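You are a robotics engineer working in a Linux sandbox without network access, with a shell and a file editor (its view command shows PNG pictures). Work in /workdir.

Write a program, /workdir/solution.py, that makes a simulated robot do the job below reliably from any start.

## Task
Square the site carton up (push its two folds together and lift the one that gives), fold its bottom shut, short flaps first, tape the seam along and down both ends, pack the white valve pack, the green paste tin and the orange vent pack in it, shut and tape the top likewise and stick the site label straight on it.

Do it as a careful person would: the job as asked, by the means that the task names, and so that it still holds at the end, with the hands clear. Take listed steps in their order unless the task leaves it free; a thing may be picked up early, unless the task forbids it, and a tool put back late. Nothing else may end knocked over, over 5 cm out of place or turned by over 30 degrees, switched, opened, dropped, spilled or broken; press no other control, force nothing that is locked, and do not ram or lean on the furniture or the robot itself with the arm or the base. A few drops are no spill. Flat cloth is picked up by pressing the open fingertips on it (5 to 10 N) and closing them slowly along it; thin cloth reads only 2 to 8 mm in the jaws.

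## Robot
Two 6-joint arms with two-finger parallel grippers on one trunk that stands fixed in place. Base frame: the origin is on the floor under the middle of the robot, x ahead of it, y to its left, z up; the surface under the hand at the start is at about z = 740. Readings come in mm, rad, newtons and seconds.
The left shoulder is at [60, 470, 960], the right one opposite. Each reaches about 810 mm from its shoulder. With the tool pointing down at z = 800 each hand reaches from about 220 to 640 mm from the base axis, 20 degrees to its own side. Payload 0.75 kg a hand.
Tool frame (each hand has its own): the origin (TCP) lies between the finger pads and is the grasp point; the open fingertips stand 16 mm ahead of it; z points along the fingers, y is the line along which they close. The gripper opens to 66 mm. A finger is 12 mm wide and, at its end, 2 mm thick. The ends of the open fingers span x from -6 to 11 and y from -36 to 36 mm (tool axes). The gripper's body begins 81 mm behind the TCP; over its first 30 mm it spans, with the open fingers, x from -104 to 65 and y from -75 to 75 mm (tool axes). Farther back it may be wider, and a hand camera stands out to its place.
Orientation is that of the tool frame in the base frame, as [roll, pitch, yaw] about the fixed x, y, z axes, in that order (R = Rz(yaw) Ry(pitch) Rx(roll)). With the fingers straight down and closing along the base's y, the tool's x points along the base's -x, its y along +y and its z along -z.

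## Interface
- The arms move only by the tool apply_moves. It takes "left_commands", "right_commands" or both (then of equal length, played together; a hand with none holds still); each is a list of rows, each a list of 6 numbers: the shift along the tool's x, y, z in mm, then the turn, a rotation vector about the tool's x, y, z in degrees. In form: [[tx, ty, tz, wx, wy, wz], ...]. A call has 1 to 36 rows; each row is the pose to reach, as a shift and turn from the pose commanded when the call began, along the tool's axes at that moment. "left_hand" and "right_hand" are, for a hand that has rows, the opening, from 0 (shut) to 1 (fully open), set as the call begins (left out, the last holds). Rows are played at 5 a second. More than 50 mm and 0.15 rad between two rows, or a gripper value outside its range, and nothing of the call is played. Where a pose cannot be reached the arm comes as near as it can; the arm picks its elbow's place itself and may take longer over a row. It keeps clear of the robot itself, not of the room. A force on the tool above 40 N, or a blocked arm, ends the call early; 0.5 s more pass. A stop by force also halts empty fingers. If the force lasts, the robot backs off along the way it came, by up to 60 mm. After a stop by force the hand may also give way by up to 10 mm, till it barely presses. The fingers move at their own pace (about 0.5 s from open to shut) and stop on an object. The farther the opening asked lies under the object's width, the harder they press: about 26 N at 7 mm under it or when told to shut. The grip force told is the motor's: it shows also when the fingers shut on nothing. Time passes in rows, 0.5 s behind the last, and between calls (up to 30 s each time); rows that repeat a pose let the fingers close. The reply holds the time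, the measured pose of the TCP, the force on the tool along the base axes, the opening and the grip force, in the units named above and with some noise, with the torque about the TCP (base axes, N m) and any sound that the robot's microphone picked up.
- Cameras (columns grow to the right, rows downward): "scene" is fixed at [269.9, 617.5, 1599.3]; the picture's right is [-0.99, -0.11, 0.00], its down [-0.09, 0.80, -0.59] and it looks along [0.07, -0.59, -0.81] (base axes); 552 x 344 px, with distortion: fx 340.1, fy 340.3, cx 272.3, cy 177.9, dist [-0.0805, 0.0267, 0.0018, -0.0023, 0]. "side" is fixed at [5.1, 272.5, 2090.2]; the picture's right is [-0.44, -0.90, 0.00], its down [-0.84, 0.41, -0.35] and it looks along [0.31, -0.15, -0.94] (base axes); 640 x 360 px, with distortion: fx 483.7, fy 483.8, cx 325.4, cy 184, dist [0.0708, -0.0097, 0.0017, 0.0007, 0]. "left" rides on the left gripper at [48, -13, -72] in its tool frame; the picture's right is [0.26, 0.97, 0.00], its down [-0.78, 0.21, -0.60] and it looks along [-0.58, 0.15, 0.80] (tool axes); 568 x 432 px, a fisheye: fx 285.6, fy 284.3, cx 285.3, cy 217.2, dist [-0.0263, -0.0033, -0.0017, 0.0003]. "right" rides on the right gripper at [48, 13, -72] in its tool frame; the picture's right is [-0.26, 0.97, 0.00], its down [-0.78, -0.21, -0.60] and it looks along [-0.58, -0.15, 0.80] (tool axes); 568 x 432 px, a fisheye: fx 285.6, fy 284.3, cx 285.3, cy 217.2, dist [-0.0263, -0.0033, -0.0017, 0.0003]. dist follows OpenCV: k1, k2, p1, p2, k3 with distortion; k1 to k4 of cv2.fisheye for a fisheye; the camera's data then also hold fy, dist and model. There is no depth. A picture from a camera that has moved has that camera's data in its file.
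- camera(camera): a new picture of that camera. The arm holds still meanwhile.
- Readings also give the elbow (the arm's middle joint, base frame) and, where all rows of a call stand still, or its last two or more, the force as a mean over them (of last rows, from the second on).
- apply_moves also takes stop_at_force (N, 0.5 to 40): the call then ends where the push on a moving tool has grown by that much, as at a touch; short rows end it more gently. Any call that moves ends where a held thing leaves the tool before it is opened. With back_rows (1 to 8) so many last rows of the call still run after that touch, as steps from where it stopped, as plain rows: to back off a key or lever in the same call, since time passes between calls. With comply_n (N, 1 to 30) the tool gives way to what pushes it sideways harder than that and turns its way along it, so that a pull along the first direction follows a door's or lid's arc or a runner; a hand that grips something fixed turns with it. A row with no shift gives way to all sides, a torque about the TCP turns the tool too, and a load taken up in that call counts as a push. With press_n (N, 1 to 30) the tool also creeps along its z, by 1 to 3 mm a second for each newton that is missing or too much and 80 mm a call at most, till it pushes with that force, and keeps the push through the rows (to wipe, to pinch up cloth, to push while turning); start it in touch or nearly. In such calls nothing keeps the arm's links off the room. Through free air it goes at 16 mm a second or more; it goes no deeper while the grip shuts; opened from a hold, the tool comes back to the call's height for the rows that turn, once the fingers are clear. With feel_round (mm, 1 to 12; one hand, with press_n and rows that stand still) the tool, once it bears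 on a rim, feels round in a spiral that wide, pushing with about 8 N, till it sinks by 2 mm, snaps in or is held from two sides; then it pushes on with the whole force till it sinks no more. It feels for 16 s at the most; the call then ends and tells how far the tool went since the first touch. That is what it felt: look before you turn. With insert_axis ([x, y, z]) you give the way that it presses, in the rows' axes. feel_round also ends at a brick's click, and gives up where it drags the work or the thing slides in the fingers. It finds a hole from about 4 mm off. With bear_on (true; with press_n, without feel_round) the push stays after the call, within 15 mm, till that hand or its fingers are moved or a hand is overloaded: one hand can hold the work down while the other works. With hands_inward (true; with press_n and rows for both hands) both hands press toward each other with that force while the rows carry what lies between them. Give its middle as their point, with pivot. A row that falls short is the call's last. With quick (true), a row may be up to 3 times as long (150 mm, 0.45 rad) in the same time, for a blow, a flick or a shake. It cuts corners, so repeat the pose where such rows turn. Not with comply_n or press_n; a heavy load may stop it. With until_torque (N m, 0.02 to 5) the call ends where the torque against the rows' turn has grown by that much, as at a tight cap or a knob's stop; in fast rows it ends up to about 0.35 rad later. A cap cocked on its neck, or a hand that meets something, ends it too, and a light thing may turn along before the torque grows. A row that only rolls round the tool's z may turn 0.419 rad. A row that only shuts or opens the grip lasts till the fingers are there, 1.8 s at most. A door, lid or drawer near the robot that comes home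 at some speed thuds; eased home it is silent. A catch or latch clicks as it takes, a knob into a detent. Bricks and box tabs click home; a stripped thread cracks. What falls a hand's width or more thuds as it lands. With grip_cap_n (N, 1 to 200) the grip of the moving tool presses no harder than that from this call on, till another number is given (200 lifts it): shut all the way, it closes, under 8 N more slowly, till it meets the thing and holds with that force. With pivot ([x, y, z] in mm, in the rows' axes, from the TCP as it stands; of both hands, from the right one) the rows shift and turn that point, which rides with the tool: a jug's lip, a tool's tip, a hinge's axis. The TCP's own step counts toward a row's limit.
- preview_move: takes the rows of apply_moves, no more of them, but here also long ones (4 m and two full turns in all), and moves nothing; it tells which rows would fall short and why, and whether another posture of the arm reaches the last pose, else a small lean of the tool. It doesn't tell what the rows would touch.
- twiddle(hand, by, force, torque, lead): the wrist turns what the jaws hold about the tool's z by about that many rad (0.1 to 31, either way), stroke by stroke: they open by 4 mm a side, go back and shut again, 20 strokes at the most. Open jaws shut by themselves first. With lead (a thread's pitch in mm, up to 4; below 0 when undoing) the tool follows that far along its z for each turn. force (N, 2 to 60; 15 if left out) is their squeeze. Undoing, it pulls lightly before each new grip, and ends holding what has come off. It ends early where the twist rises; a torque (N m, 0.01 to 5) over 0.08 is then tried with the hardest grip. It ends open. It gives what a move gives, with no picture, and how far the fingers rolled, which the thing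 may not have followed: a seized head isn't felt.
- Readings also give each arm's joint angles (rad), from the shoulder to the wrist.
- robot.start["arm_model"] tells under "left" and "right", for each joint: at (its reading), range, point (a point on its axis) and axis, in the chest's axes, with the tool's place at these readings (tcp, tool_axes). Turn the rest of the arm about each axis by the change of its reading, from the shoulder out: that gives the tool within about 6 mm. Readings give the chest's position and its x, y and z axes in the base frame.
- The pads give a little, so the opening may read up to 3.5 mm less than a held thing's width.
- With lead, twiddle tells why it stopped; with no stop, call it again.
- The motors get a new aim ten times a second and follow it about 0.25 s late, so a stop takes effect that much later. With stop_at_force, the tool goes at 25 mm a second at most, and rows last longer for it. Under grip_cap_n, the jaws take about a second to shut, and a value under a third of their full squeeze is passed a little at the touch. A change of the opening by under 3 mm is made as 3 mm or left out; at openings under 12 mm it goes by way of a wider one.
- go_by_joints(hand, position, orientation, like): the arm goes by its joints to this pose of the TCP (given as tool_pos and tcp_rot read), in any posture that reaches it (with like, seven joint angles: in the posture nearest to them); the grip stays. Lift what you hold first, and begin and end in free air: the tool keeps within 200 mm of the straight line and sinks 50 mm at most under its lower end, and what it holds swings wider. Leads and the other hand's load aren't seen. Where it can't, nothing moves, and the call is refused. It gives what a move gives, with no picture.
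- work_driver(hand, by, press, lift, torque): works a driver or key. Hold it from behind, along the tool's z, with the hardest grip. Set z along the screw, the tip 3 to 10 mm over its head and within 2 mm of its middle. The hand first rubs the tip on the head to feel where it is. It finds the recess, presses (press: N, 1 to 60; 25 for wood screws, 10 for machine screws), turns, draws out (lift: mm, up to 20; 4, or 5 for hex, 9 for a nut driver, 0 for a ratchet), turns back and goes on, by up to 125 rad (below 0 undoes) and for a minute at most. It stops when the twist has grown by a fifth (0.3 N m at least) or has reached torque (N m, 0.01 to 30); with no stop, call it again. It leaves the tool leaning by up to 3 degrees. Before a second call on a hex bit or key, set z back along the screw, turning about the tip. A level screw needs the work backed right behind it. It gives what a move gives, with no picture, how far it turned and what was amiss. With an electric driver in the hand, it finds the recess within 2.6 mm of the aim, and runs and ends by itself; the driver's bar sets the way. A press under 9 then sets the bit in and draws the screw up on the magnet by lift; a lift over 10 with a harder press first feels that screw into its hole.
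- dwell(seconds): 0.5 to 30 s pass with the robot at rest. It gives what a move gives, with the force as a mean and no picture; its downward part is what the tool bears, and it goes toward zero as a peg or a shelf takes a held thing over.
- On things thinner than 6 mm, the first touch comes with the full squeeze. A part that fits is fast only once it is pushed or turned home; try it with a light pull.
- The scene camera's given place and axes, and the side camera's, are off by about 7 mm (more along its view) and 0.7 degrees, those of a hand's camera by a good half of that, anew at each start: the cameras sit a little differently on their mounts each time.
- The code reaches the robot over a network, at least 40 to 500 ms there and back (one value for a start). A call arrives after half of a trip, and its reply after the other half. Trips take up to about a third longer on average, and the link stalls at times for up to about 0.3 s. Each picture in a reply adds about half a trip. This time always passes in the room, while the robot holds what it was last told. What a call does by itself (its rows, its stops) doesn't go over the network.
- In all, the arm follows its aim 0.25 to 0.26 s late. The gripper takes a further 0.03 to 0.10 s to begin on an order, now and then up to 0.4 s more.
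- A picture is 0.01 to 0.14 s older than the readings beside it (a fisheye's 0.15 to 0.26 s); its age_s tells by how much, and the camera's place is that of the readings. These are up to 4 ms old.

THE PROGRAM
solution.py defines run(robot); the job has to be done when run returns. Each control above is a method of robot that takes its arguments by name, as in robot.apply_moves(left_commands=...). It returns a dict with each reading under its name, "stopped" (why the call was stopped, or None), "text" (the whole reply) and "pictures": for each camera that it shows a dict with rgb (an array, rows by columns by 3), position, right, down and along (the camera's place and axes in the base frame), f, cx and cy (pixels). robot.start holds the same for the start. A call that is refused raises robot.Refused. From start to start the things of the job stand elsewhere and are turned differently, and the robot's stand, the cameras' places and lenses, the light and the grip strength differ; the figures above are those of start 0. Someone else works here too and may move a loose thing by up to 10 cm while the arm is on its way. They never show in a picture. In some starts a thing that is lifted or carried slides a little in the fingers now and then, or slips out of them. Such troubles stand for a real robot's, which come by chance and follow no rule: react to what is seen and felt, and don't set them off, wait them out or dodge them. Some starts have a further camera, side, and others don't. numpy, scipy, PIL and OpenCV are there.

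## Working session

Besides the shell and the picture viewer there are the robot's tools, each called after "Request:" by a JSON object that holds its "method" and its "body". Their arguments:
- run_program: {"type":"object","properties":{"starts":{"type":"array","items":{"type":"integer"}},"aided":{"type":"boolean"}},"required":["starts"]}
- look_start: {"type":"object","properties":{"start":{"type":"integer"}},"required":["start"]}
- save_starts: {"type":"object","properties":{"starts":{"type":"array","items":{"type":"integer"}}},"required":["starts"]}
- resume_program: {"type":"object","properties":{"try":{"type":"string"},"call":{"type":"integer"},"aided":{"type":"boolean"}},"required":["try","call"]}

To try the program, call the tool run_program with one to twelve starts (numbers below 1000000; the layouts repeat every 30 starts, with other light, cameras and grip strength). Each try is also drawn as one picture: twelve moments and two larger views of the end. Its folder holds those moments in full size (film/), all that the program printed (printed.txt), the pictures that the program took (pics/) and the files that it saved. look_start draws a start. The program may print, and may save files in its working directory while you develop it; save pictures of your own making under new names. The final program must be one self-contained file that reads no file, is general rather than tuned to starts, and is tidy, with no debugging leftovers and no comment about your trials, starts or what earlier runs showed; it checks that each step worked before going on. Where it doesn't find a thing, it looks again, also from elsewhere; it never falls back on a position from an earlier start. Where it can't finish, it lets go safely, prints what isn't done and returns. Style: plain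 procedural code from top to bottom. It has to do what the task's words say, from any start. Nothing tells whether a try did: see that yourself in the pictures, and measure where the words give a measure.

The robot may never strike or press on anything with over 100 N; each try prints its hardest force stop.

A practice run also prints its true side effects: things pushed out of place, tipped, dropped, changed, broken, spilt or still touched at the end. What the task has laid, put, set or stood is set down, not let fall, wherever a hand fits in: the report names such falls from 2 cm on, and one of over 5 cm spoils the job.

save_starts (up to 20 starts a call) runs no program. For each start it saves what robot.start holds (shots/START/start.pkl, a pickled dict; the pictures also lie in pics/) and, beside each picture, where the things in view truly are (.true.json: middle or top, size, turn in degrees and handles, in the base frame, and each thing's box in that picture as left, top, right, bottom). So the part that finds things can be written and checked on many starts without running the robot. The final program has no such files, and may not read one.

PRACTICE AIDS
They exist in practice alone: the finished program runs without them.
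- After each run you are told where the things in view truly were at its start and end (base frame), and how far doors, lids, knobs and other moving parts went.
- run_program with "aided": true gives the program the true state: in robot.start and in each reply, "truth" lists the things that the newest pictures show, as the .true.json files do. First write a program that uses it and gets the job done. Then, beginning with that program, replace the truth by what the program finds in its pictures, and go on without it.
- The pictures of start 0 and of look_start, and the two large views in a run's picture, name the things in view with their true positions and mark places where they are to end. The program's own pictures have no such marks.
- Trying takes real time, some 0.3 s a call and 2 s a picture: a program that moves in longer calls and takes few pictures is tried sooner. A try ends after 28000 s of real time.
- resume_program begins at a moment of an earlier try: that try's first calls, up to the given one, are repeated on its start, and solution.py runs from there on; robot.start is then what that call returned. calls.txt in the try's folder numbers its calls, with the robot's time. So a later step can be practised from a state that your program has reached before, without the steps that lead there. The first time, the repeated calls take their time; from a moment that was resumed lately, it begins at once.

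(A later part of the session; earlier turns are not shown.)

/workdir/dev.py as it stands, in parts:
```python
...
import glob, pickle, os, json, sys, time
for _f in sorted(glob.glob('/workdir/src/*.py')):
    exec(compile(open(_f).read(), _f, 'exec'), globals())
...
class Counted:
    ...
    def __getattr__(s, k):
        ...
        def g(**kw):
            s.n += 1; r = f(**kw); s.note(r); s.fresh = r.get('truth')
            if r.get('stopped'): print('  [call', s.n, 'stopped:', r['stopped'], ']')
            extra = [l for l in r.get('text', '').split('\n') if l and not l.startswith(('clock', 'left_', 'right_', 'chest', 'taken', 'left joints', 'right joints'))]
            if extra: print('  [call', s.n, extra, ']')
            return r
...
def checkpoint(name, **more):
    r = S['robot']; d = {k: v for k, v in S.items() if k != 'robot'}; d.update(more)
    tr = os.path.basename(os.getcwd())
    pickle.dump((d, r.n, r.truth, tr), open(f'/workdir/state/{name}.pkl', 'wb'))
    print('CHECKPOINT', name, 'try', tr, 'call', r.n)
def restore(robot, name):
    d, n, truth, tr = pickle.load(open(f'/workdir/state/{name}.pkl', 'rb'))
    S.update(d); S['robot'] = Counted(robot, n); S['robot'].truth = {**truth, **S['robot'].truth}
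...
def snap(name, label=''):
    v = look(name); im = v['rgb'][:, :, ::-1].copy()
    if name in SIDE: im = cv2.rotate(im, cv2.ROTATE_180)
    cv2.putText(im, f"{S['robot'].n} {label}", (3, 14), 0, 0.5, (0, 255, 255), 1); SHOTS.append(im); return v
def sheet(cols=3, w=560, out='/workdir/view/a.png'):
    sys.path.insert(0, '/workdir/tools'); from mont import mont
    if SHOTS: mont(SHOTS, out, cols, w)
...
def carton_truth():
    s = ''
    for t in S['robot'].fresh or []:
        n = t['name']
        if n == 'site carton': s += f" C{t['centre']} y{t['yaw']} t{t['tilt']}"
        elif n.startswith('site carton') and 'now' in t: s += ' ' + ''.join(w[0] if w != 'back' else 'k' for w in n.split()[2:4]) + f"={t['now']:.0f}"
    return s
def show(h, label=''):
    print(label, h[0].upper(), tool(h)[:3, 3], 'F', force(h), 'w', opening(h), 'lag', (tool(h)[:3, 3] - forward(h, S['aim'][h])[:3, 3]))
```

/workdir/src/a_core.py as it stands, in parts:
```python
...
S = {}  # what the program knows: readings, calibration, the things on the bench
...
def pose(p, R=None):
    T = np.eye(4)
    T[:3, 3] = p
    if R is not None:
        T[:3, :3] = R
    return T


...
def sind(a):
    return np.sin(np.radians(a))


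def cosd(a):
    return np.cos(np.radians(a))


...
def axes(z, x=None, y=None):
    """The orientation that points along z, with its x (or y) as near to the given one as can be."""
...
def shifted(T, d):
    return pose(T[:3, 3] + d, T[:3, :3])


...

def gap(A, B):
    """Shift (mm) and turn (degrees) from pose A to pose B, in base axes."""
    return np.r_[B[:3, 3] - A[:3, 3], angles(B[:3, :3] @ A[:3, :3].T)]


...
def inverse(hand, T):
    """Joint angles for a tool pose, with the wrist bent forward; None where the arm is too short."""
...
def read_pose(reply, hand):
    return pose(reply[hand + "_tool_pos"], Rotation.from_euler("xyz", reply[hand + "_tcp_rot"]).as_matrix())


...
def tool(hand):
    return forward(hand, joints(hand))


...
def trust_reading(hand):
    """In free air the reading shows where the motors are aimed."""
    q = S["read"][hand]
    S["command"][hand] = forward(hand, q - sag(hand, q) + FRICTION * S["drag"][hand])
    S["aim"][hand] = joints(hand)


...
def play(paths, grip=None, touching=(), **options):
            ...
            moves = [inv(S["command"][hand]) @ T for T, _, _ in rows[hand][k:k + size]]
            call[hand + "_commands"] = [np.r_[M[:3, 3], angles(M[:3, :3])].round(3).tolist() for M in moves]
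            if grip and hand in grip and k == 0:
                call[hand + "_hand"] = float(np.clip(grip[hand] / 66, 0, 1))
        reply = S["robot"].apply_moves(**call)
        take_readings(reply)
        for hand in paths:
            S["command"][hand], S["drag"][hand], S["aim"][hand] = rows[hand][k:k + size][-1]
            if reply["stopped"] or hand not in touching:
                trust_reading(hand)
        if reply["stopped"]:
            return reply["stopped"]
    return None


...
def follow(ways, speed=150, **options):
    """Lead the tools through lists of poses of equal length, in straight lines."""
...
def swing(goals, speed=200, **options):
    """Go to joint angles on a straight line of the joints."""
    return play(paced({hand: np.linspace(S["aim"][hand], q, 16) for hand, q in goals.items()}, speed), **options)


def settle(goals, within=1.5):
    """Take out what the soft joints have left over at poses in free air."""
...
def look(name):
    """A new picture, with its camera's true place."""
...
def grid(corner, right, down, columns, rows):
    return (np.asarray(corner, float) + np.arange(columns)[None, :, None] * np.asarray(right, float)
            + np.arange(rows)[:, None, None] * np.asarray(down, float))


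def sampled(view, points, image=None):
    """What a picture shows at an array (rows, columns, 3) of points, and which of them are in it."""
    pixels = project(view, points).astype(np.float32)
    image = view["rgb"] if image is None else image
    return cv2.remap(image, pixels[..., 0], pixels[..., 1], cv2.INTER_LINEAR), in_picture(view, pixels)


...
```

Request:
{"method": "run_program", "body": {"starts": [4], "aided": true}}

```text
start 4: the program ran to its end; ended at 102 s after 48 calls; force stops 0; side effects: none; picture: runs/007_start4/film.png
truly, at the start (base frame, mm): site carton middle [415.0, -75.0, 742.0], turned -90.0 degrees; white valve pack middle [558.0, 272.0, 759.0], turned -89.0 degrees; site carton inside top [370.0, -75.0, 818.0], turned -90.0 degrees; green paste tin middle [315.0, 92.0, 758.0], turned 2.0 degrees; orange vent pack middle [402.0, 265.0, 756.0], turned -163.0 degrees; site label middle [530.0, 150.0, 815.0], turned -90.0 degrees; label feeder middle [556.0, 150.0, 777.0], turned -90.0 degrees; site carton left bottom flap middle [330.0, -40.0, 748.0], turned to 0.0 degrees (shut 90.0, open 0.0); site carton front bottom flap middle [326.0, -75.0, 742.0], turned to 0.0 degrees (shut 90.0, open 0.0); site carton back bottom flap middle [326.0, -225.0, 751.0], turned to 0.0 degrees (shut 90.0, open 0.0); site carton left wall middle [415.0, -40.0, 748.0], turned to 2.0 degrees (shut 90.0, open 0.0); site carton right bottom flap middle [330.0, -260.0, 744.0], turned to -0.0 degrees (shut 90.0, open 0.0); site carton back wall middle [415.0, -225.0, 751.0], turned to 178.0 degrees (shut 90.0, open 0.0); site carton right wall middle [415.0, -260.0, 744.0], turned to 2.0 degrees (shut 90.0, open 0.0);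 site carton left top flap middle [500.0, -40.0, 748.0], turned to 0.0 degrees (shut 90.0, open 0.0); site carton front top flap middle [504.0, -75.0, 742.0], turned to 0.0 degrees (shut 90.0, open 0.0)
truly, at the end (base frame, mm): white valve pack middle [558.0, 272.0, 759.0], turned -89.0 degrees; site carton inside top [370.0, -75.0, 818.0], turned -90.0 degrees; green paste tin middle [315.0, 92.0, 758.0], turned 2.0 degrees; orange vent pack middle [402.0, 265.0, 756.0], turned -163.0 degrees; site label middle [530.0, 150.0, 815.0], turned -90.0 degrees; blue tape gun middle [419.0, -481.0, 769.0], turned 10.0 degrees; site carton right bottom flap middle [330.0, -260.0, 744.0], turned to -0.0 degrees (shut 90.0, open 0.0); site carton right wall middle [415.0, -260.0, 744.0], turned to 2.0 degrees (shut 90.0, open 0.0)
truly, parts that move: site carton left bottom flap turns from 90 (shut) to 0 (open) degrees: 0 at the start, 0 to 0 on the way, 0 at the end; site carton front bottom flap turns from 90 (shut) to 0 (open) degrees: 0 at the start, 0 to 0 on the way, 0 at the end; site carton back bottom flap turns from 90 (shut) to 0 (open) degrees: 0 at the start, 0 to 0 on the way, 0 at the end; site carton left wall turns from 90 (shut) to 0 (open) degrees: 2 at the start, 2 to 2 on the way, 2 at the end; site carton right bottom flap turns from 90 (shut) to 0 (open) degrees: -0 at the start, -0 to -0 on the way, -0 at the end; site carton back wall turns from 90 (shut) to 0 (open) degrees: 178 at the start, 178 to 178 on the way, 178 at the end; site carton right wall turns from 90 (shut) to 0 (open) degrees: 2 at the start, 2 to 2 on the way, 2 at the end; site carton left top flap turns from 90 (shut) to 0 (open) degrees: 0 at the start, 0 to 0 on the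 way, 0 at the end
(49, 2998, np.float64(0.6508750072257177)) 91.5 90.67109084129333
[ 1.2 -0.1  0.3 -1.6 -1.   1.4 -2.8  5.4  2.5 -0.4 -0.1 -0.1 -0.8 -0.3  0.5  0.9  1.6 -1.1 -2.  -7.6  9.   0.  -0.  -0. ]
CHECKPOINT cal4 try 007_start4 call 48
```

```bash
cd /workdir; cat > solution.py <<'E'
import sys; sys.path.insert(0,'/workdir')
from dev import *
def run(robot):
    restore(robot,'cal4')
    L=pose([400,200,1020],axes([0,-sind(55),-cosd(55)],x=Y))
    swing({'left':inverse('left',L)})
    V=[]
    for k,(x,w) in enumerate(((-X,66),(-Y,66),(-Y,0),(X*cosd(20)-Y*sind(20),0))):
        R=pose([400,-100,880],axes(-Z,x=x))
        swing({'right':inverse('right',R)},grip={'right':w}); show('right'); settle({'right':R}); show('right')
        v=look('left'); V.append((v,tool('right')))
    pickle.dump(V,open('/workdir/state/gripviews.pkl','wb'))
    out=[]
    for (v,T),ax in zip(V,(0,1,1,0)):
        s=0.6; sg=np.sign(T[:3,ax]@X)
        im,_=sampled(v,grid(at(T,np.eye(3)[ax]*-140*sg+[0,0,-300]),T[:3,ax]*s*sg,T[:3,2]*s,466,560)); im=np.clip(im*1.8,0,255).astype(np.uint8)[:,:,::-1].copy()
        for u in range(-140,140,20): cv2.line(im,(int((u+140)/s),0),(int((u+140)/s),560),(0,255,0) if u==0 else (90,90,0),1); cv2.putText(im,str(int(u*sg)),(int((u+140)/s)-10,555),0,.3,(0,255,255))
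        for u in range(-300,30,20): cv2.line(im,(0,int((u+300)/s)),(10,int((u+300)/s)),(0,255,255),1); cv2.putText(im,str(u),(12,int((u+300)/s)+3),0,.3,(0,255,255))
        out.append(im)
    cv2.imwrite('/workdir/view/a.png',np.hstack(out))
E
```

```text
(no output)
```

Request:
{"method": "resume_program", "body": {"try": "007_start4", "call": 48, "aided": true}}

```text
start 4: the program ran to its end; ended at 131 s after 21 calls; force stops 0; side effects: none; picture: runs/008_start4/film.png
truly, at the start (base frame, mm): site carton middle [415.0, -75.0, 742.0], turned -90.0 degrees; white valve pack middle [558.0, 272.0, 759.0], turned -89.0 degrees; site carton inside top [370.0, -75.0, 818.0], turned -90.0 degrees; green paste tin middle [315.0, 92.0, 758.0], turned 2.0 degrees; orange vent pack middle [402.0, 265.0, 756.0], turned -163.0 degrees; site label middle [530.0, 150.0, 815.0], turned -90.0 degrees; label feeder middle [556.0, 150.0, 777.0], turned -90.0 degrees; site carton left bottom flap middle [330.0, -40.0, 748.0], turned to 0.0 degrees (shut 90.0, open 0.0); site carton front bottom flap middle [326.0, -75.0, 742.0], turned to 0.0 degrees (shut 90.0, open 0.0); site carton back bottom flap middle [326.0, -225.0, 751.0], turned to 0.0 degrees (shut 90.0, open 0.0); site carton left wall middle [415.0, -40.0, 748.0], turned to 2.0 degrees (shut 90.0, open 0.0); site carton right bottom flap middle [330.0, -260.0, 744.0], turned to -0.0 degrees (shut 90.0, open 0.0); site carton back wall middle [415.0, -225.0, 751.0], turned to 178.0 degrees (shut 90.0, open 0.0); site carton right wall middle [415.0, -260.0, 744.0], turned to 2.0 degrees (shut 90.0, open 0.0); site carton left top flap middle [500.0, -40.0, 748.0], turned to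 0.0 degrees (shut 90.0, open 0.0); site carton front top flap middle [504.0, -75.0, 742.0], turned to 0.0 degrees (shut 90.0, open 0.0)
truly, at the end (base frame, mm): site carton middle [415.0, -75.0, 742.0], turned -90.0 degrees; white valve pack middle [558.0, 272.0, 759.0], turned -89.0 degrees; site carton inside top [370.0, -75.0, 818.0], turned -90.0 degrees; green paste tin middle [315.0, 92.0, 758.0], turned 2.0 degrees; orange vent pack middle [402.0, 265.0, 756.0], turned -163.0 degrees; site label middle [530.0, 150.0, 815.0], turned -90.0 degrees; site carton left wall middle [415.0, -40.0, 748.0], turned to 2.0 degrees (shut 90.0, open 0.0); site carton front bottom flap middle [326.0, -75.0, 742.0], turned to 0.0 degrees (shut 90.0, open 0.0); site carton left bottom flap middle [330.0, -40.0, 748.0], turned to 0.0 degrees (shut 90.0, open 0.0); site carton front top flap middle [504.0, -75.0, 742.0], turned to 0.0 degrees (shut 90.0, open 0.0); site carton left top flap middle [500.0, -40.0, 748.0], turned to 0.0 degrees (shut 90.0, open 0.0); site carton back wall middle [415.0, -225.0, 751.0], turned to 178.0 degrees (shut 90.0, open 0.0); site carton back bottom flap middle [326.0, -225.0, 751.0], turned to 0.0 degrees (shut 90.0, open 0.0); site carton back top flap middle [504.0, -225.0, 751.0], turned to 0.0 degrees (shut 90.0, open 0.0); site carton right wall middle [415.0, -260.0, 744.0], turned to 2.0 degrees (shut 90.0, open 0.0); site carton right bottom flap middle [330.0, -260.0, 744.0], turned to -0.0 degrees (shut 90.0, open 0.0)
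truly, parts that move: site carton left bottom flap turns from 90 (shut) to 0 (open) degrees: 0 at the start, 0 to 0 on the way, 0 at the end; site carton front bottom flap turns from 90 (shut) to 0 (open) degrees: 0 at the start, 0 to 0 on the way, 0 at the end; site carton back bottom flap turns from 90 (shut) to 0 (open) degrees: 0 at the start, 0 to 0 on the way, 0 at the end; site carton left wall turns from 90 (shut) to 0 (open) degrees: 2 at the start, 2 to 2 on the way, 2 at the end; site carton right bottom flap turns from 90 (shut) to 0 (open) degrees: -0 at the start, -0 to -0 on the way, -0 at the end; site carton back wall turns from 90 (shut) to 0 (open) degrees: 178 at the start, 178 to 178 on the way, 178 at the end; site carton right wall turns from 90 (shut) to 0 (open) degrees: 2 at the start, 2 to 2 on the way, 2 at the end; site carton left top flap turns from 90 (shut) to 0 (open) degrees: 0 at the start, 0 to 0 on the way, 0 at the end
 R [ 399.  -100.5  883.7] F [-6.1 -7.3  0.7] w 65.9 lag [0. 0. 0.]
 R [ 398.2 -101.3  877.2] F [-2.4 -1.8  1.3] w 65.9 lag [0. 0. 0.]
 R [ 398.9 -100.1  878.3] F [-1.7 -1.3 -2.6] w 65.9 lag [0. 0. 0.]
 R [ 400.3 -100.6  880.2] F [-0.9  2.2 -4.6] w 65.9 lag [0. 0. 0.]
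 R [401.8 -99.  881.7] F [ 3.4  3.6 -3.3] w 0.0 lag [0. 0. 0.]
 R [ 399.8 -100.4  880.3] F [4.4 3.6 0.6] w 0.0 lag [0. 0. 0.]
 R [ 398.  -100.6  879.7] F [-2.  -2.9  0.9] w 0.0 lag [0. 0. 0.]
 R [ 398.8 -100.8  880.2] F [-4.1 -4.1 -2.6] w 0.0 lag [0. 0. 0.]
```

View /workdir/view/a.png

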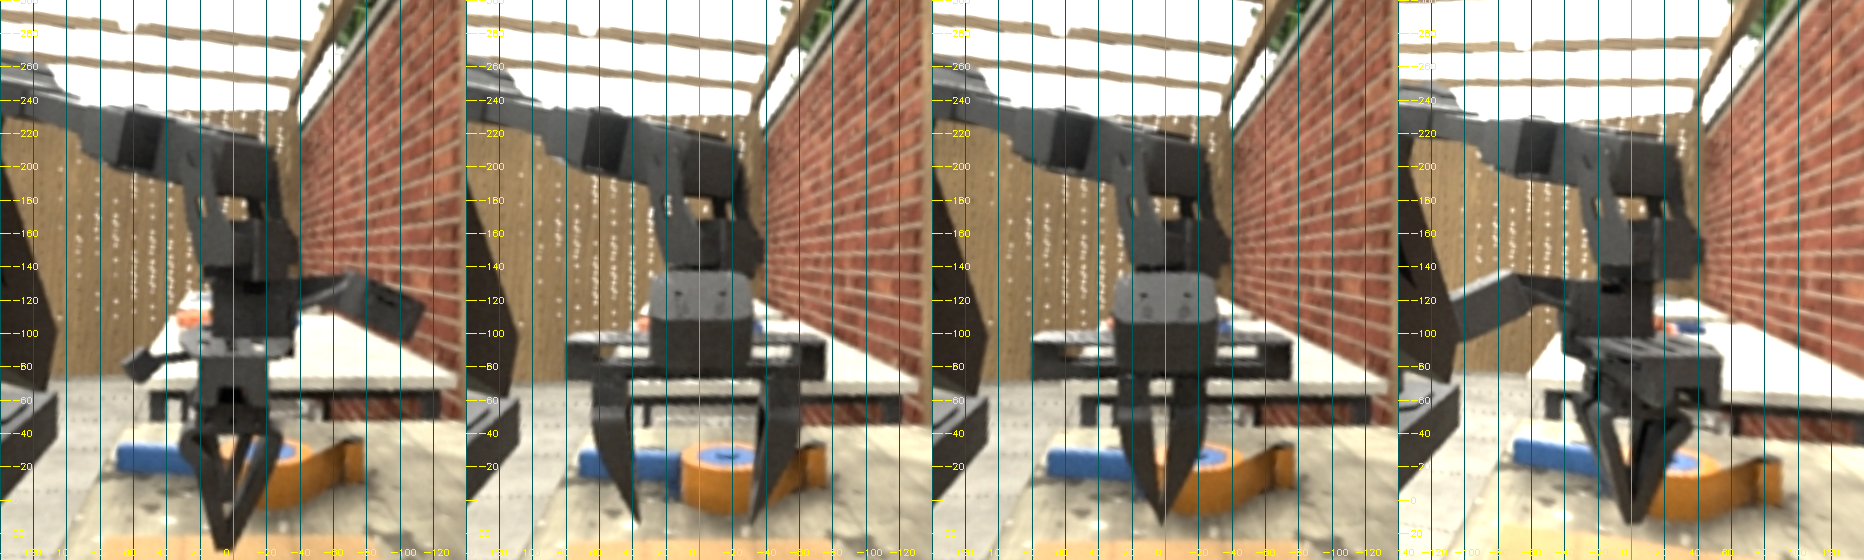

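```bash
cd /workdir
cat > solution.py <<'E'
import sys; sys.path.insert(0,'/workdir')
from dev import *
def tip(p,R): return pose(np.asarray(p,float)-16*R[:,2],R)
def run(robot):
    restore(robot,'cal4')
    RL=axes([0,-sind(38),-cosd(38)],x=-X); RR=axes([0,sind(40),-cosd(40)],x=-X)
    L0=tip([415,50,850],RL); R0=tip([415,-352,850],RR)
    swing({'left':inverse('left',L0),'right':inverse('right',R0)},grip={'left':0,'right':0})
    L1=tip([415,50,744],RL); R1=tip([415,-352,744],RR)
    follow({'left':[L1],'right':[R1]},80); settle({'left':L1,'right':R1}); show('left'); show('right')
    both=('left','right')
    follow({'left':[tip([415,37,741.5],RL)],'right':[tip([415,-330,741],RR)]},25,touching=both); show('left'); show('right')
    snap('right'); snap('left'); print(carton_truth())
    def arc(a0,a1):
        way=[]
        for a in np.linspace(a0,a1,8)[1:]:
            way.append(tip([415,-185-147*cosd(a)+min(a/5,4),741+147*sind(a)-min(a/3,12)],RR))
        follow({'right':way},40,touching=both); show('right',a1)
    for a0,a1 in((0,12),(12,45),(45,92)):
        arc(a0,a1); snap('scene',a1); print(carton_truth())
    follow({'right':[shifted(tool('right'),[0,-90,20])]},40); snap('scene'); print(carton_truth())
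    S['robot'].dwell(seconds=15); snap('right'); print(carton_truth())
    checkpoint('sq4')
    sheet()
E
```

```text
(no output)
```

Request:
{"method": "resume_program", "body": {"try": "007_start4", "call": 48, "aided": true}}

```text
start 4: the program ran to its end; ended at 149 s after 21 calls; force stops 6, the hardest at 52 N; side effects: none; picture: runs/009_start4/film.png
truly, at the start (base frame, mm): site carton middle [415.0, -75.0, 742.0], turned -90.0 degrees; white valve pack middle [558.0, 272.0, 759.0], turned -89.0 degrees; site carton inside top [370.0, -75.0, 818.0], turned -90.0 degrees; green paste tin middle [315.0, 92.0, 758.0], turned 2.0 degrees; orange vent pack middle [402.0, 265.0, 756.0], turned -163.0 degrees; site label middle [530.0, 150.0, 815.0], turned -90.0 degrees; label feeder middle [556.0, 150.0, 777.0], turned -90.0 degrees; site carton left bottom flap middle [330.0, -40.0, 748.0], turned to 0.0 degrees (shut 90.0, open 0.0); site carton front bottom flap middle [326.0, -75.0, 742.0], turned to 0.0 degrees (shut 90.0, open 0.0); site carton back bottom flap middle [326.0, -225.0, 751.0], turned to 0.0 degrees (shut 90.0, open 0.0); site carton left wall middle [415.0, -40.0, 748.0], turned to 2.0 degrees (shut 90.0, open 0.0); site carton right bottom flap middle [330.0, -260.0, 744.0], turned to -0.0 degrees (shut 90.0, open 0.0); site carton back wall middle [415.0, -225.0, 751.0], turned to 178.0 degrees (shut 90.0, open 0.0); site carton right wall middle [415.0, -260.0, 744.0], turned to 2.0 degrees (shut 90.0, open 0.0); site carton left top flap middle [500.0, -40.0, 748.0], turned to 0.0 degrees (shut 90.0, open 0.0); site carton front top flap middle [504.0, -75.0, 742.0], turned to 0.0 degrees (shut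 90.0, open 0.0)
truly, at the end (base frame, mm): site carton middle [415.0, -75.0, 742.0], turned -90.0 degrees; white valve pack middle [558.0, 272.0, 759.0], turned -89.0 degrees; site carton inside top [370.0, -75.0, 818.0], turned -90.0 degrees; green paste tin middle [315.0, 92.0, 758.0], turned 2.0 degrees; orange vent pack middle [402.0, 265.0, 756.0], turned -163.0 degrees; site label middle [530.0, 150.0, 815.0], turned -90.0 degrees; site carton left wall middle [415.0, -40.0, 748.0], turned to 2.0 degrees (shut 90.0, open 0.0); site carton left top flap middle [500.0, -40.0, 748.0], turned to 0.0 degrees (shut 90.0, open 0.0); site carton left bottom flap middle [330.0, -40.0, 748.0], turned to 0.0 degrees (shut 90.0, open 0.0); site carton front top flap middle [504.0, -75.0, 742.0], turned to 0.0 degrees (shut 90.0, open 0.0); site carton right wall middle [415.0, -260.0, 744.0], turned to 2.0 degrees (shut 90.0, open 0.0); site carton back wall middle [415.0, -225.0, 751.0], turned to 178.0 degrees (shut 90.0, open 0.0); site carton front bottom flap middle [326.0, -75.0, 742.0], turned to 0.0 degrees (shut 90.0, open 0.0); label feeder middle [556.0, 150.0, 777.0], turned -90.0 degrees; site carton back top flap middle [504.0, -225.0, 751.0], turned to 0.0 degrees (shut 90.0, open 0.0); site carton right bottom flap middle [330.0, -260.0, 744.0], turned to -0.0 degrees (shut 90.0, open 0.0)
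truly, parts that move: site carton left bottom flap turns from 90 (shut) to 0 (open) degrees: 0 at the start, 0 to 0 on the way, 0 at the end; site carton front bottom flap turns from 90 (shut) to 0 (open) degrees: 0 at the start, 0 to 0 on the way, 0 at the end; site carton back bottom flap turns from 90 (shut) to 0 (open) degrees: 0 at the start, 0 to 0 on the way, 0 at the end; site carton left wall turns from 90 (shut) to 0 (open) degrees: 2 at the start, 2 to 2 on the way, 2 at the end; site carton right bottom flap turns from 90 (shut) to 0 (open) degrees: -0 at the start, -0 to -0 on the way, -0 at the end; site carton back wall turns from 90 (shut) to 0 (open) degrees: 178 at the start, 178 to 178 on the way, 178 at the end; site carton right wall turns from 90 (shut) to 0 (open) degrees: 2 at the start, 2 to 2 on the way, 2 at the end; site carton left top flap turns from 90 (shut) to 0 (open) degrees: 0 at the start, 0 to 0 on the way, 0 at the end
 at 49 N (the readings are from after the stop); the commanded pose is now the measured one ]
  [call 53 ['stops so far: 4, the hardest at 52 N', 'stopped in row 1 (right hand): the force on the tool passed its limit at 49 N (the readings are from after the stop); the commanded pose is now the measured one'] ]
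 L [411.4  62.2 757. ] F [-4.7  2.6 -0.9] w 0.0 lag [0. 0. 0.]
 R [ 431.3 -361.6  786.8] F [ 0.  -0.2  2.4] w 0.0 lag [0. 0. 0.]
  [call 54 stopped: stopped in row 9 (right hand): the force on the tool passed its limit at 44 N (the readings are from after the stop); the commanded pose is now the measured one ]
  [call 54 ['stops so far: 5, the hardest at 52 N', 'stopped in row 9 (right hand): the force on the tool passed its limit at 44 N (the readings are from after the stop); the commanded pose is now the measured one'] ]
 L [419.   47.5 764.7] F [ 3.9 -3.3 -1.4] w 0.0 lag [0. 0. 0.]
 R [ 437.  -360.9  786.9] F [0.3 0.9 2.7] w 0.0 lag [0. 0. 0.]
  [call 55 ['stops so far: 5, the hardest at 52 N'] ]
  [call 57 ['stops so far: 5, the hardest at 52 N'] ]
 C[415.0, -75.0, 742.0] y-90.0 t0 lw=2 rw=2 lt=0 rt=-0 lb=0 kw=178 kt=0 ft=0 rb=-0
  [call 59 stopped: stopped in row 7 (right hand): the force on the tool passed its limit at 45 N (the readings are from after the stop); the commanded pose is now the measured one ]
  [call 59 ['stops so far: 6, the hardest at 52 N', 'stopped in row 7 (right hand): the force on the tool passed its limit at 45 N (the readings are from after the stop); the commanded pose is now the measured one'] ]
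12 R [ 437.9 -359.4  786.9] F [-0.4  0.  -0.1] w 0.0 lag [0. 0. 0.]
 C[415.0, -75.0, 742.0] y-90.0 t0 lw=2 rw=2 rt=-0 lt=0 lb=0 kw=178 kt=0 ft=0 rb=-0
  [call 61 ['stops so far: 6, the hardest at 52 N'] ]
45 R [ 414.7 -295.3  838. ] F [-0.1 -0.4 -4.7] w 0.0 lag [-0.3 -0.1 -7.2]
 C[415.0, -75.0, 742.0] y-90.0 t0 lw=2 rw=2 kw=178 lt=0 rt=-0 lb=0 rb=-0 kt=0 kb=0 ft=0
  [call 63 ['stops so far: 6, the hardest at 52 N'] ]
92 R [ 415.8 -187.1  881.9] F [-6.6 -4.   1.2] w 0.0 lag [ 0.8 -1.  -6.3]
 C[415.0, -75.0, 742.0] y-90.0 t0 lw=2 lt=0 lb=0 kw=178 ft=0 rw=2 fb=0 kt=0 kb=0
  [call 65 ['stops so far: 6, the hardest at 52 N'] ]
 C[415.0, -75.0, 742.0] y-90.0 t0 lw=2 lt=0 lb=0 ft=0 rw=2 kw=178 fb=0 rt=-0 kt=0
  [call 67 ['stops so far: 6, the hardest at 52 N'] ]
  [call 68 ['stops so far: 6, the hardest at 52 N'] ]
 C[415.0, -75.0, 742.0] y-90.0 t0 lw=2 lt=0 lb=0 ft=0 rw=2 kw=178 fb=0 kt=0 rb=-0
CHECKPOINT sq4 try 009_start4 call 69
```

View /workdir/view/a.png

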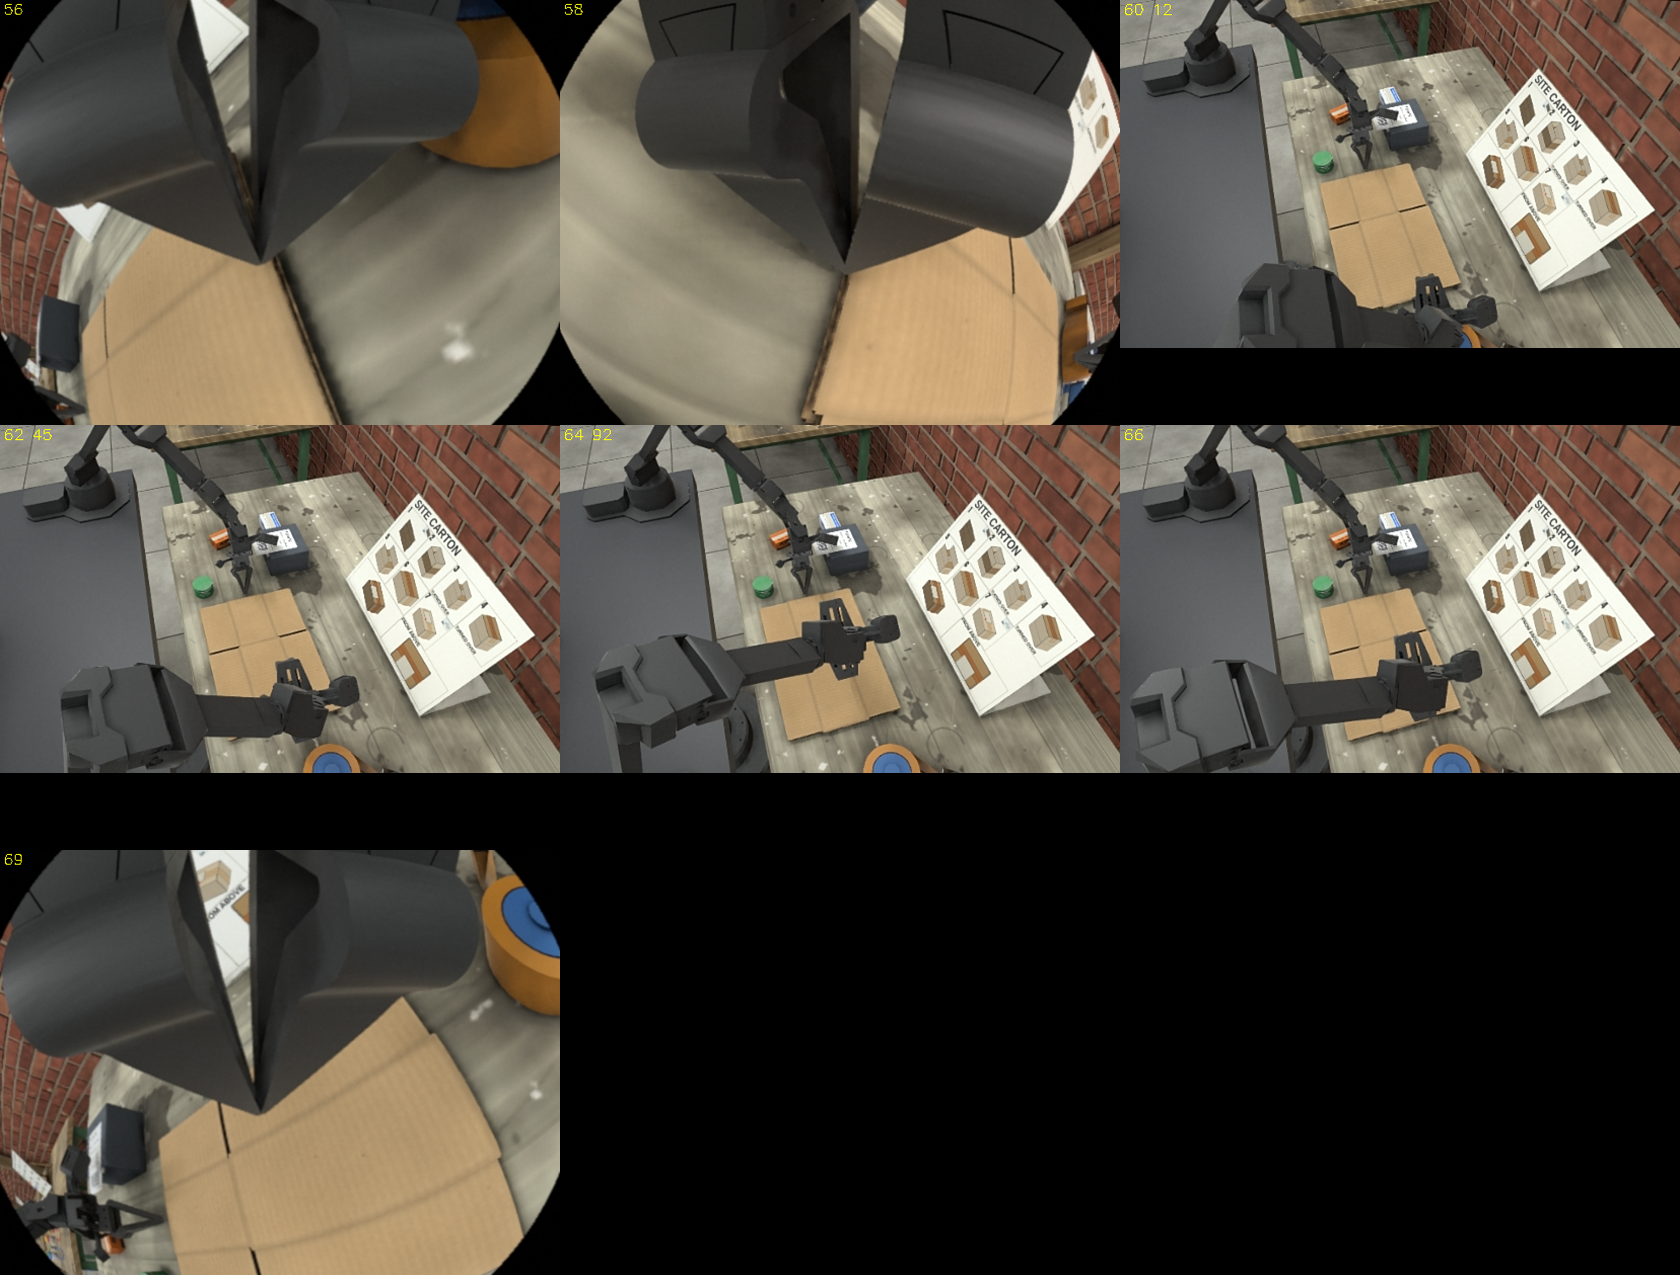

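```bash
cd /workdir; python3 - <<'E'
s=open('src/a_core.py').read()
s=s.replace('''            if reply["stopped"] or hand not in touching:
                trust_reading(hand)
''','''            if reply["stopped"] or hand not in touching:
                trust_reading(hand)
            if reply["stopped"] and "now the measured" in reply["stopped"]:
                S["command"][hand] = read_pose(reply, hand)
''')
s=s.replace('''def gap(A, B):''','''def tip_at(point, R):
    """The tool pose that has the fingertips at a point."""
    return pose(np.asarray(point, float) - 16 * R[:, 2], R)


def gap(A, B):''')
open('src/a_core.py','w').write(s)
s=open('dev.py').read()
s=s.replace("'right joints'))]","'right joints','stop'))]").replace("r['stopped'], ']')","r['stopped'][:100], ']')").replace("cols=3, w=560","cols=3, w=480")
open('dev.py','w').write(s)
E
cat > solution.py <<'E'
import sys; sys.path.insert(0,'/workdir')
from dev import *
def run(robot):
    restore(robot,'cal4'); tip=tip_at
    RL=axes([0,-sind(38),-cosd(38)],x=-X); RR=lambda t:axes([0,sind(t),-cosd(t)],x=-X)
    L0=tip([415,50,850],RL); R0=tip([415,-348,850],RR(12))
    swing({'left':inverse('left',L0),'right':inverse('right',R0)},grip={'left':0,'right':0})
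    L1=tip([415,50,744],RL); R1=tip([415,-348,744],RR(12))
    follow({'left':[L1],'right':[R1]},80); settle({'left':L1,'right':R1}); show('left'); show('right')
    both=('left','right')
    follow({'left':[tip([415,37,741.5],RL)],'right':[tip([415,-330,741],RR(12))]},25,touching=both); show('left'); show('right')
    def arc(a0,a1):
        way=[]
        for a in np.linspace(a0,a1,8)[1:]:
            way.append(tip([415,-185-145*cosd(a)+min(a/5,2),741+145*sind(a)-min(a/3,10)],RR(12+min(a,40))))
        follow({'right':way},40,touching=both); show('right',a1)
    for a0,a1 in((0,12),(12,45),(45,92)):
        arc(a0,a1); snap('scene',a1); print(carton_truth())
    follow({'right':[shifted(tool('right'),[0,-90,20])]},40); snap('scene'); print(carton_truth())
    S['robot'].dwell(seconds=15); snap('right'); print(carton_truth())
    checkpoint('sq4')
    sheet()
E
```

```text
(no output)
```

Request:
{"method": "resume_program", "body": {"try": "007_start4", "call": 48, "aided": true}}

```text
start 4: the program ran to its end; ended at 145 s after 15 calls; force stops 0; side effects: site carton is still touched; picture: runs/010_start4/film.png
truly, at the start (base frame, mm): site carton middle [415.0, -75.0, 742.0], turned -90.0 degrees; white valve pack middle [558.0, 272.0, 759.0], turned -89.0 degrees; site carton inside top [370.0, -75.0, 818.0], turned -90.0 degrees; green paste tin middle [315.0, 92.0, 758.0], turned 2.0 degrees; orange vent pack middle [402.0, 265.0, 756.0], turned -163.0 degrees; site label middle [530.0, 150.0, 815.0], turned -90.0 degrees; label feeder middle [556.0, 150.0, 777.0], turned -90.0 degrees; site carton left bottom flap middle [330.0, -40.0, 748.0], turned to 0.0 degrees (shut 90.0, open 0.0); site carton front bottom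 flap middle [326.0, -75.0, 742.0], turned to 0.0 degrees (shut 90.0, open 0.0); site carton back bottom flap middle [326.0, -225.0, 751.0], turned to 0.0 degrees (shut 90.0, open 0.0); site carton left wall middle [415.0, -40.0, 748.0], turned to 2.0 degrees (shut 90.0, open 0.0); site carton right bottom flap middle [330.0, -260.0, 744.0], turned to -0.0 degrees (shut 90.0, open 0.0); site carton back wall middle [415.0, -225.0, 751.0], turned to 178.0 degrees (shut 90.0, open 0.0); site carton right wall middle [415.0, -260.0, 744.0], turned to 2.0 degrees (shut 90.0, open 0.0); site carton left top flap middle [500.0, -40.0, 748.0], turned to 0.0 degrees (shut 90.0, open 0.0); site carton front top flap middle [504.0, -75.0, 742.0], turned to 0.0 degrees (shut 90.0, open 0.0)
truly, at the end (base frame, mm): site carton middle [415.0, -66.0, 743.0], turned -90.0 degrees; white valve pack middle [558.0, 272.0, 759.0], turned -89.0 degrees; site carton inside top [370.0, -67.0, 819.0], turned -90.0 degrees; green paste tin middle [315.0, 92.0, 758.0], turned 2.0 degrees; orange vent pack middle [402.0, 265.0, 756.0], turned -163.0 degrees; site label middle [530.0, 150.0, 815.0], turned -90.0 degrees; site carton left wall middle [415.0, -31.0, 749.0], turned to 2.0 degrees (shut 90.0, open 0.0); site carton left top flap middle [499.0, -31.0, 749.0], turned to 0.0 degrees (shut 90.0, open 0.0); site carton left bottom flap middle [330.0, -32.0, 749.0], turned to 0.0 degrees (shut 90.0, open 0.0); site carton front top flap middle [503.0, -66.0, 743.0], turned to -0.0 degrees (shut 90.0, open 0.0); site carton front bottom flap middle [326.0, -67.0, 743.0], turned to -0.0 degrees (shut 90.0, open 0.0); site carton back wall middle [415.0, -216.0, 751.0], turned to 178.0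 degrees (shut 90.0, open 0.0); label feeder middle [556.0, 150.0, 777.0], turned -90.0 degrees; site carton back top flap middle [504.0, -216.0, 751.0], turned to 0.0 degrees (shut 90.0, open 0.0); site carton right bottom flap middle [330.0, -252.0, 744.0], turned to -0.0 degrees (shut 90.0, open 0.0); site carton back bottom flap middle [326.0, -217.0, 751.0], turned to 0.0 degrees (shut 90.0, open 0.0)
truly, parts that move: site carton left bottom flap turns from 90 (shut) to 0 (open) degrees: 0 at the start, 0 to 0 on the way, 0 at the end; site carton front bottom flap turns from 90 (shut) to 0 (open) degrees: 0 at the start, 0 to 0 on the way, -0 at the end; site carton back bottom flap turns from 90 (shut) to 0 (open) degrees: 0 at the start, 0 to 0 on the way, 0 at the end; site carton left wall turns from 90 (shut) to 0 (open) degrees: 2 at the start, 2 to 2 on the way, 2 at the end; site carton right bottom flap turns from 90 (shut) to 0 (open) degrees: -0 at the start, -0 to -0 on the way, -0 at the end; site carton back wall turns from 90 (shut) to 0 (open) degrees: 178 at the start, 178 to 178 on the way, 178 at the end; site carton right wall turns from 90 (shut) to 0 (open) degrees: 2 at the start, 2 to 2 on the way, 2 at the end; site carton left top flap turns from 90 (shut) to 0 (open) degrees: 0 at the start, 0 to 0 on the way, 0 at the end
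 L [416.3  59.1 756.5] F [-6.1  4.9  3.8] w 0.0 lag [ 0.1 -0.1  0. ]
 R [ 415.3 -350.1  759.2] F [-7.1 -1.2  2.5] w 0.0 lag [0. 0. 0.]
 L [419.1  50.8 754.8] F [-5.4  7.4  5.6] w 0.0 lag [4.1 4.  0.7]
 R [ 416.6 -335.3  756.8] F [-4.6 -2.7  3.7] w 0.0 lag [ 1.6 -2.   0.1]
12 R [ 414.6 -333.   781.8] F [ 6.2  1.7 -5.7] w 0.0 lag [-0.4 -1.7  0.1]
 C[415.0, -66.0, 743.0] y-90.0 t0 lw=2 rw=2 lt=0 kw=178 rt=-0 rb=-0 lb=0 kt=0 ft=-0
45 R [ 413.3 -299.7  842.8] F [ 3.4 -0.2 -4.8] w 0.0 lag [-1.7 -1.5 -0.6]
 C[415.0, -66.0, 743.0] y-90.0 t0 lw=2 rw=2 lt=0 kw=178 lb=0 rt=-0 rb=-0 ft=-0 kt=0 kb=0
92 R [ 415.4 -192.   885.5] F [-5.8 -3.   2. ] w 0.0 lag [ 0.4 -1.5 -0.2]
 C[415.0, -66.0, 743.0] y-90.0 t0 lw=2 lt=0 lb=0 kw=178 ft=-0 rw=2 fb=-0 kt=0 kb=0
 C[415.0, -66.0, 743.0] y-90.0 t0 lw=2 lt=0 lb=0 ft=-0 fb=-0 rw=2 kw=178 rt=-0 kt=0
 C[415.0, -66.0, 743.0] y-90.0 t0 lw=2 lt=0 lb=0 ft=-0 fb=-0 kw=178 kt=0 rb=-0 kb=0
CHECKPOINT sq4 try 010_start4 call 63
```

View /workdir/view/a.png

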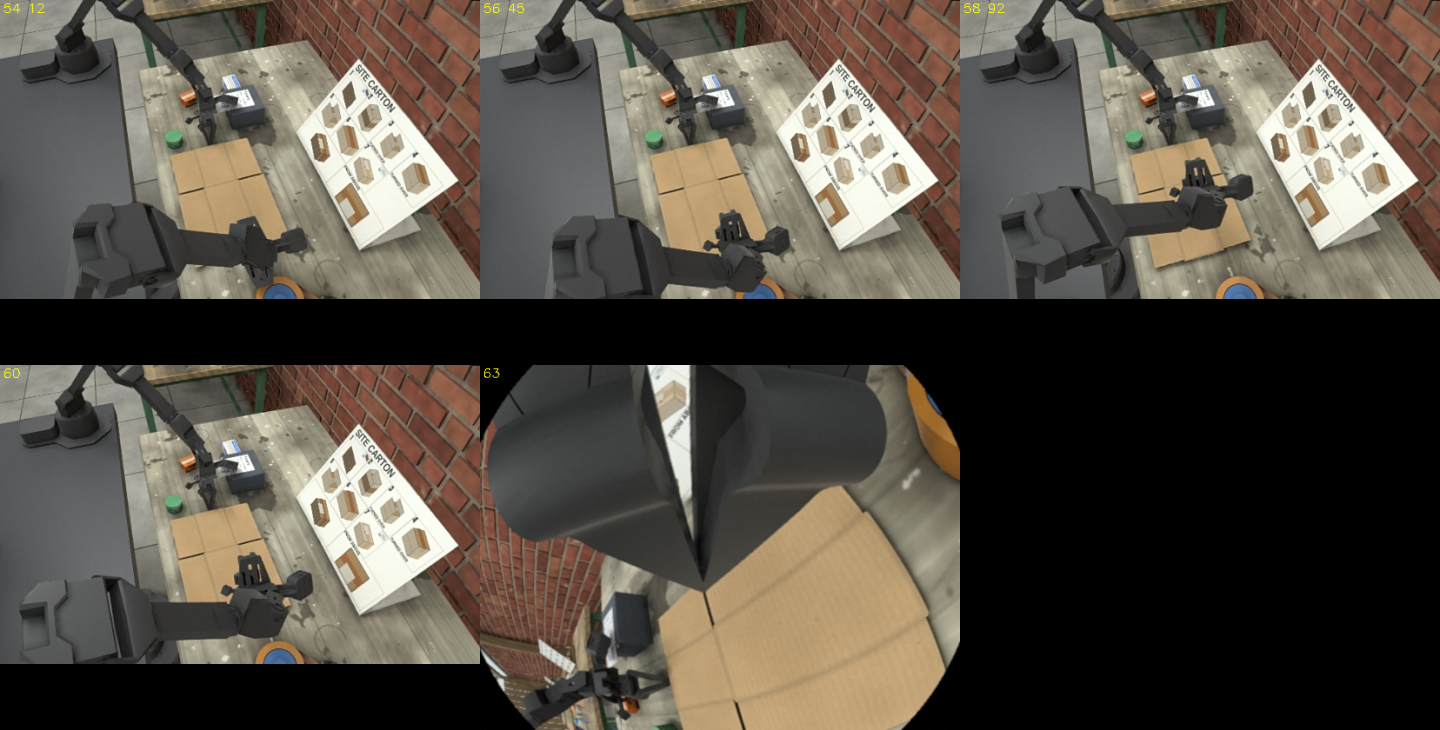

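```bash
cd /workdir; cat > solution.py <<'E'
import sys; sys.path.insert(0,'/workdir')
from dev import *
def run(robot):
    restore(robot,'cal4'); tip=tip_at
    RL=lambda t:axes([0,-sind(t),-cosd(t)],x=-X); RR=lambda t:axes([0,sind(t),-cosd(t)],x=-X)
    L0=tip([415,50,800],RL(15)); R0=tip([415,-348,800],RR(20))
    swing({'left':inverse('left',shifted(L0,50*Z)),'right':inverse('right',shifted(R0,50*Z))},grip={'left':0,'right':0})
    L1=tip([415,50,744],RL(15)); R1=tip([415,-348,744],RR(20))
    follow({'left':[L1],'right':[R1]},80); settle({'left':L1,'right':R1}); show('left'); show('right')
    both=('left','right')
    follow({'left':[tip([415,30,741],RL(15))],'right':[tip([415,-326,740.5],RR(20))]},25,touching=both); show('left'); show('right')
    snap('right'); print(carton_truth())
    def arc(a0,a1):
        way=[]; lw=[]
        for a in np.linspace(a0,a1,8)[1:]:
            r=141+min(a/8,6)
            way.append(tip([415,-185-r*cosd(a),740.5+r*sind(a)-min(a/4,10)],RR(20+min(a,35)))); lw.append(tip([415,30+min(a/6,8),741],RL(15+min(a/2,25))))
        follow({'right':way,'left':lw},20 if a1<15 else 50,touching=both); show('right',a1)
    for a0,a1 in((0,8),(8,45),(45,92)):
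        arc(a0,a1); snap('scene',a1); print(carton_truth())
    follow({'right':[shifted(tool('right'),[0,-90,20])]},40); snap('scene'); print(carton_truth())
    S['robot'].dwell(seconds=15); snap('right'); print(carton_truth())
    checkpoint('sq4')
    sheet()
E
```

```text
(no output)
```

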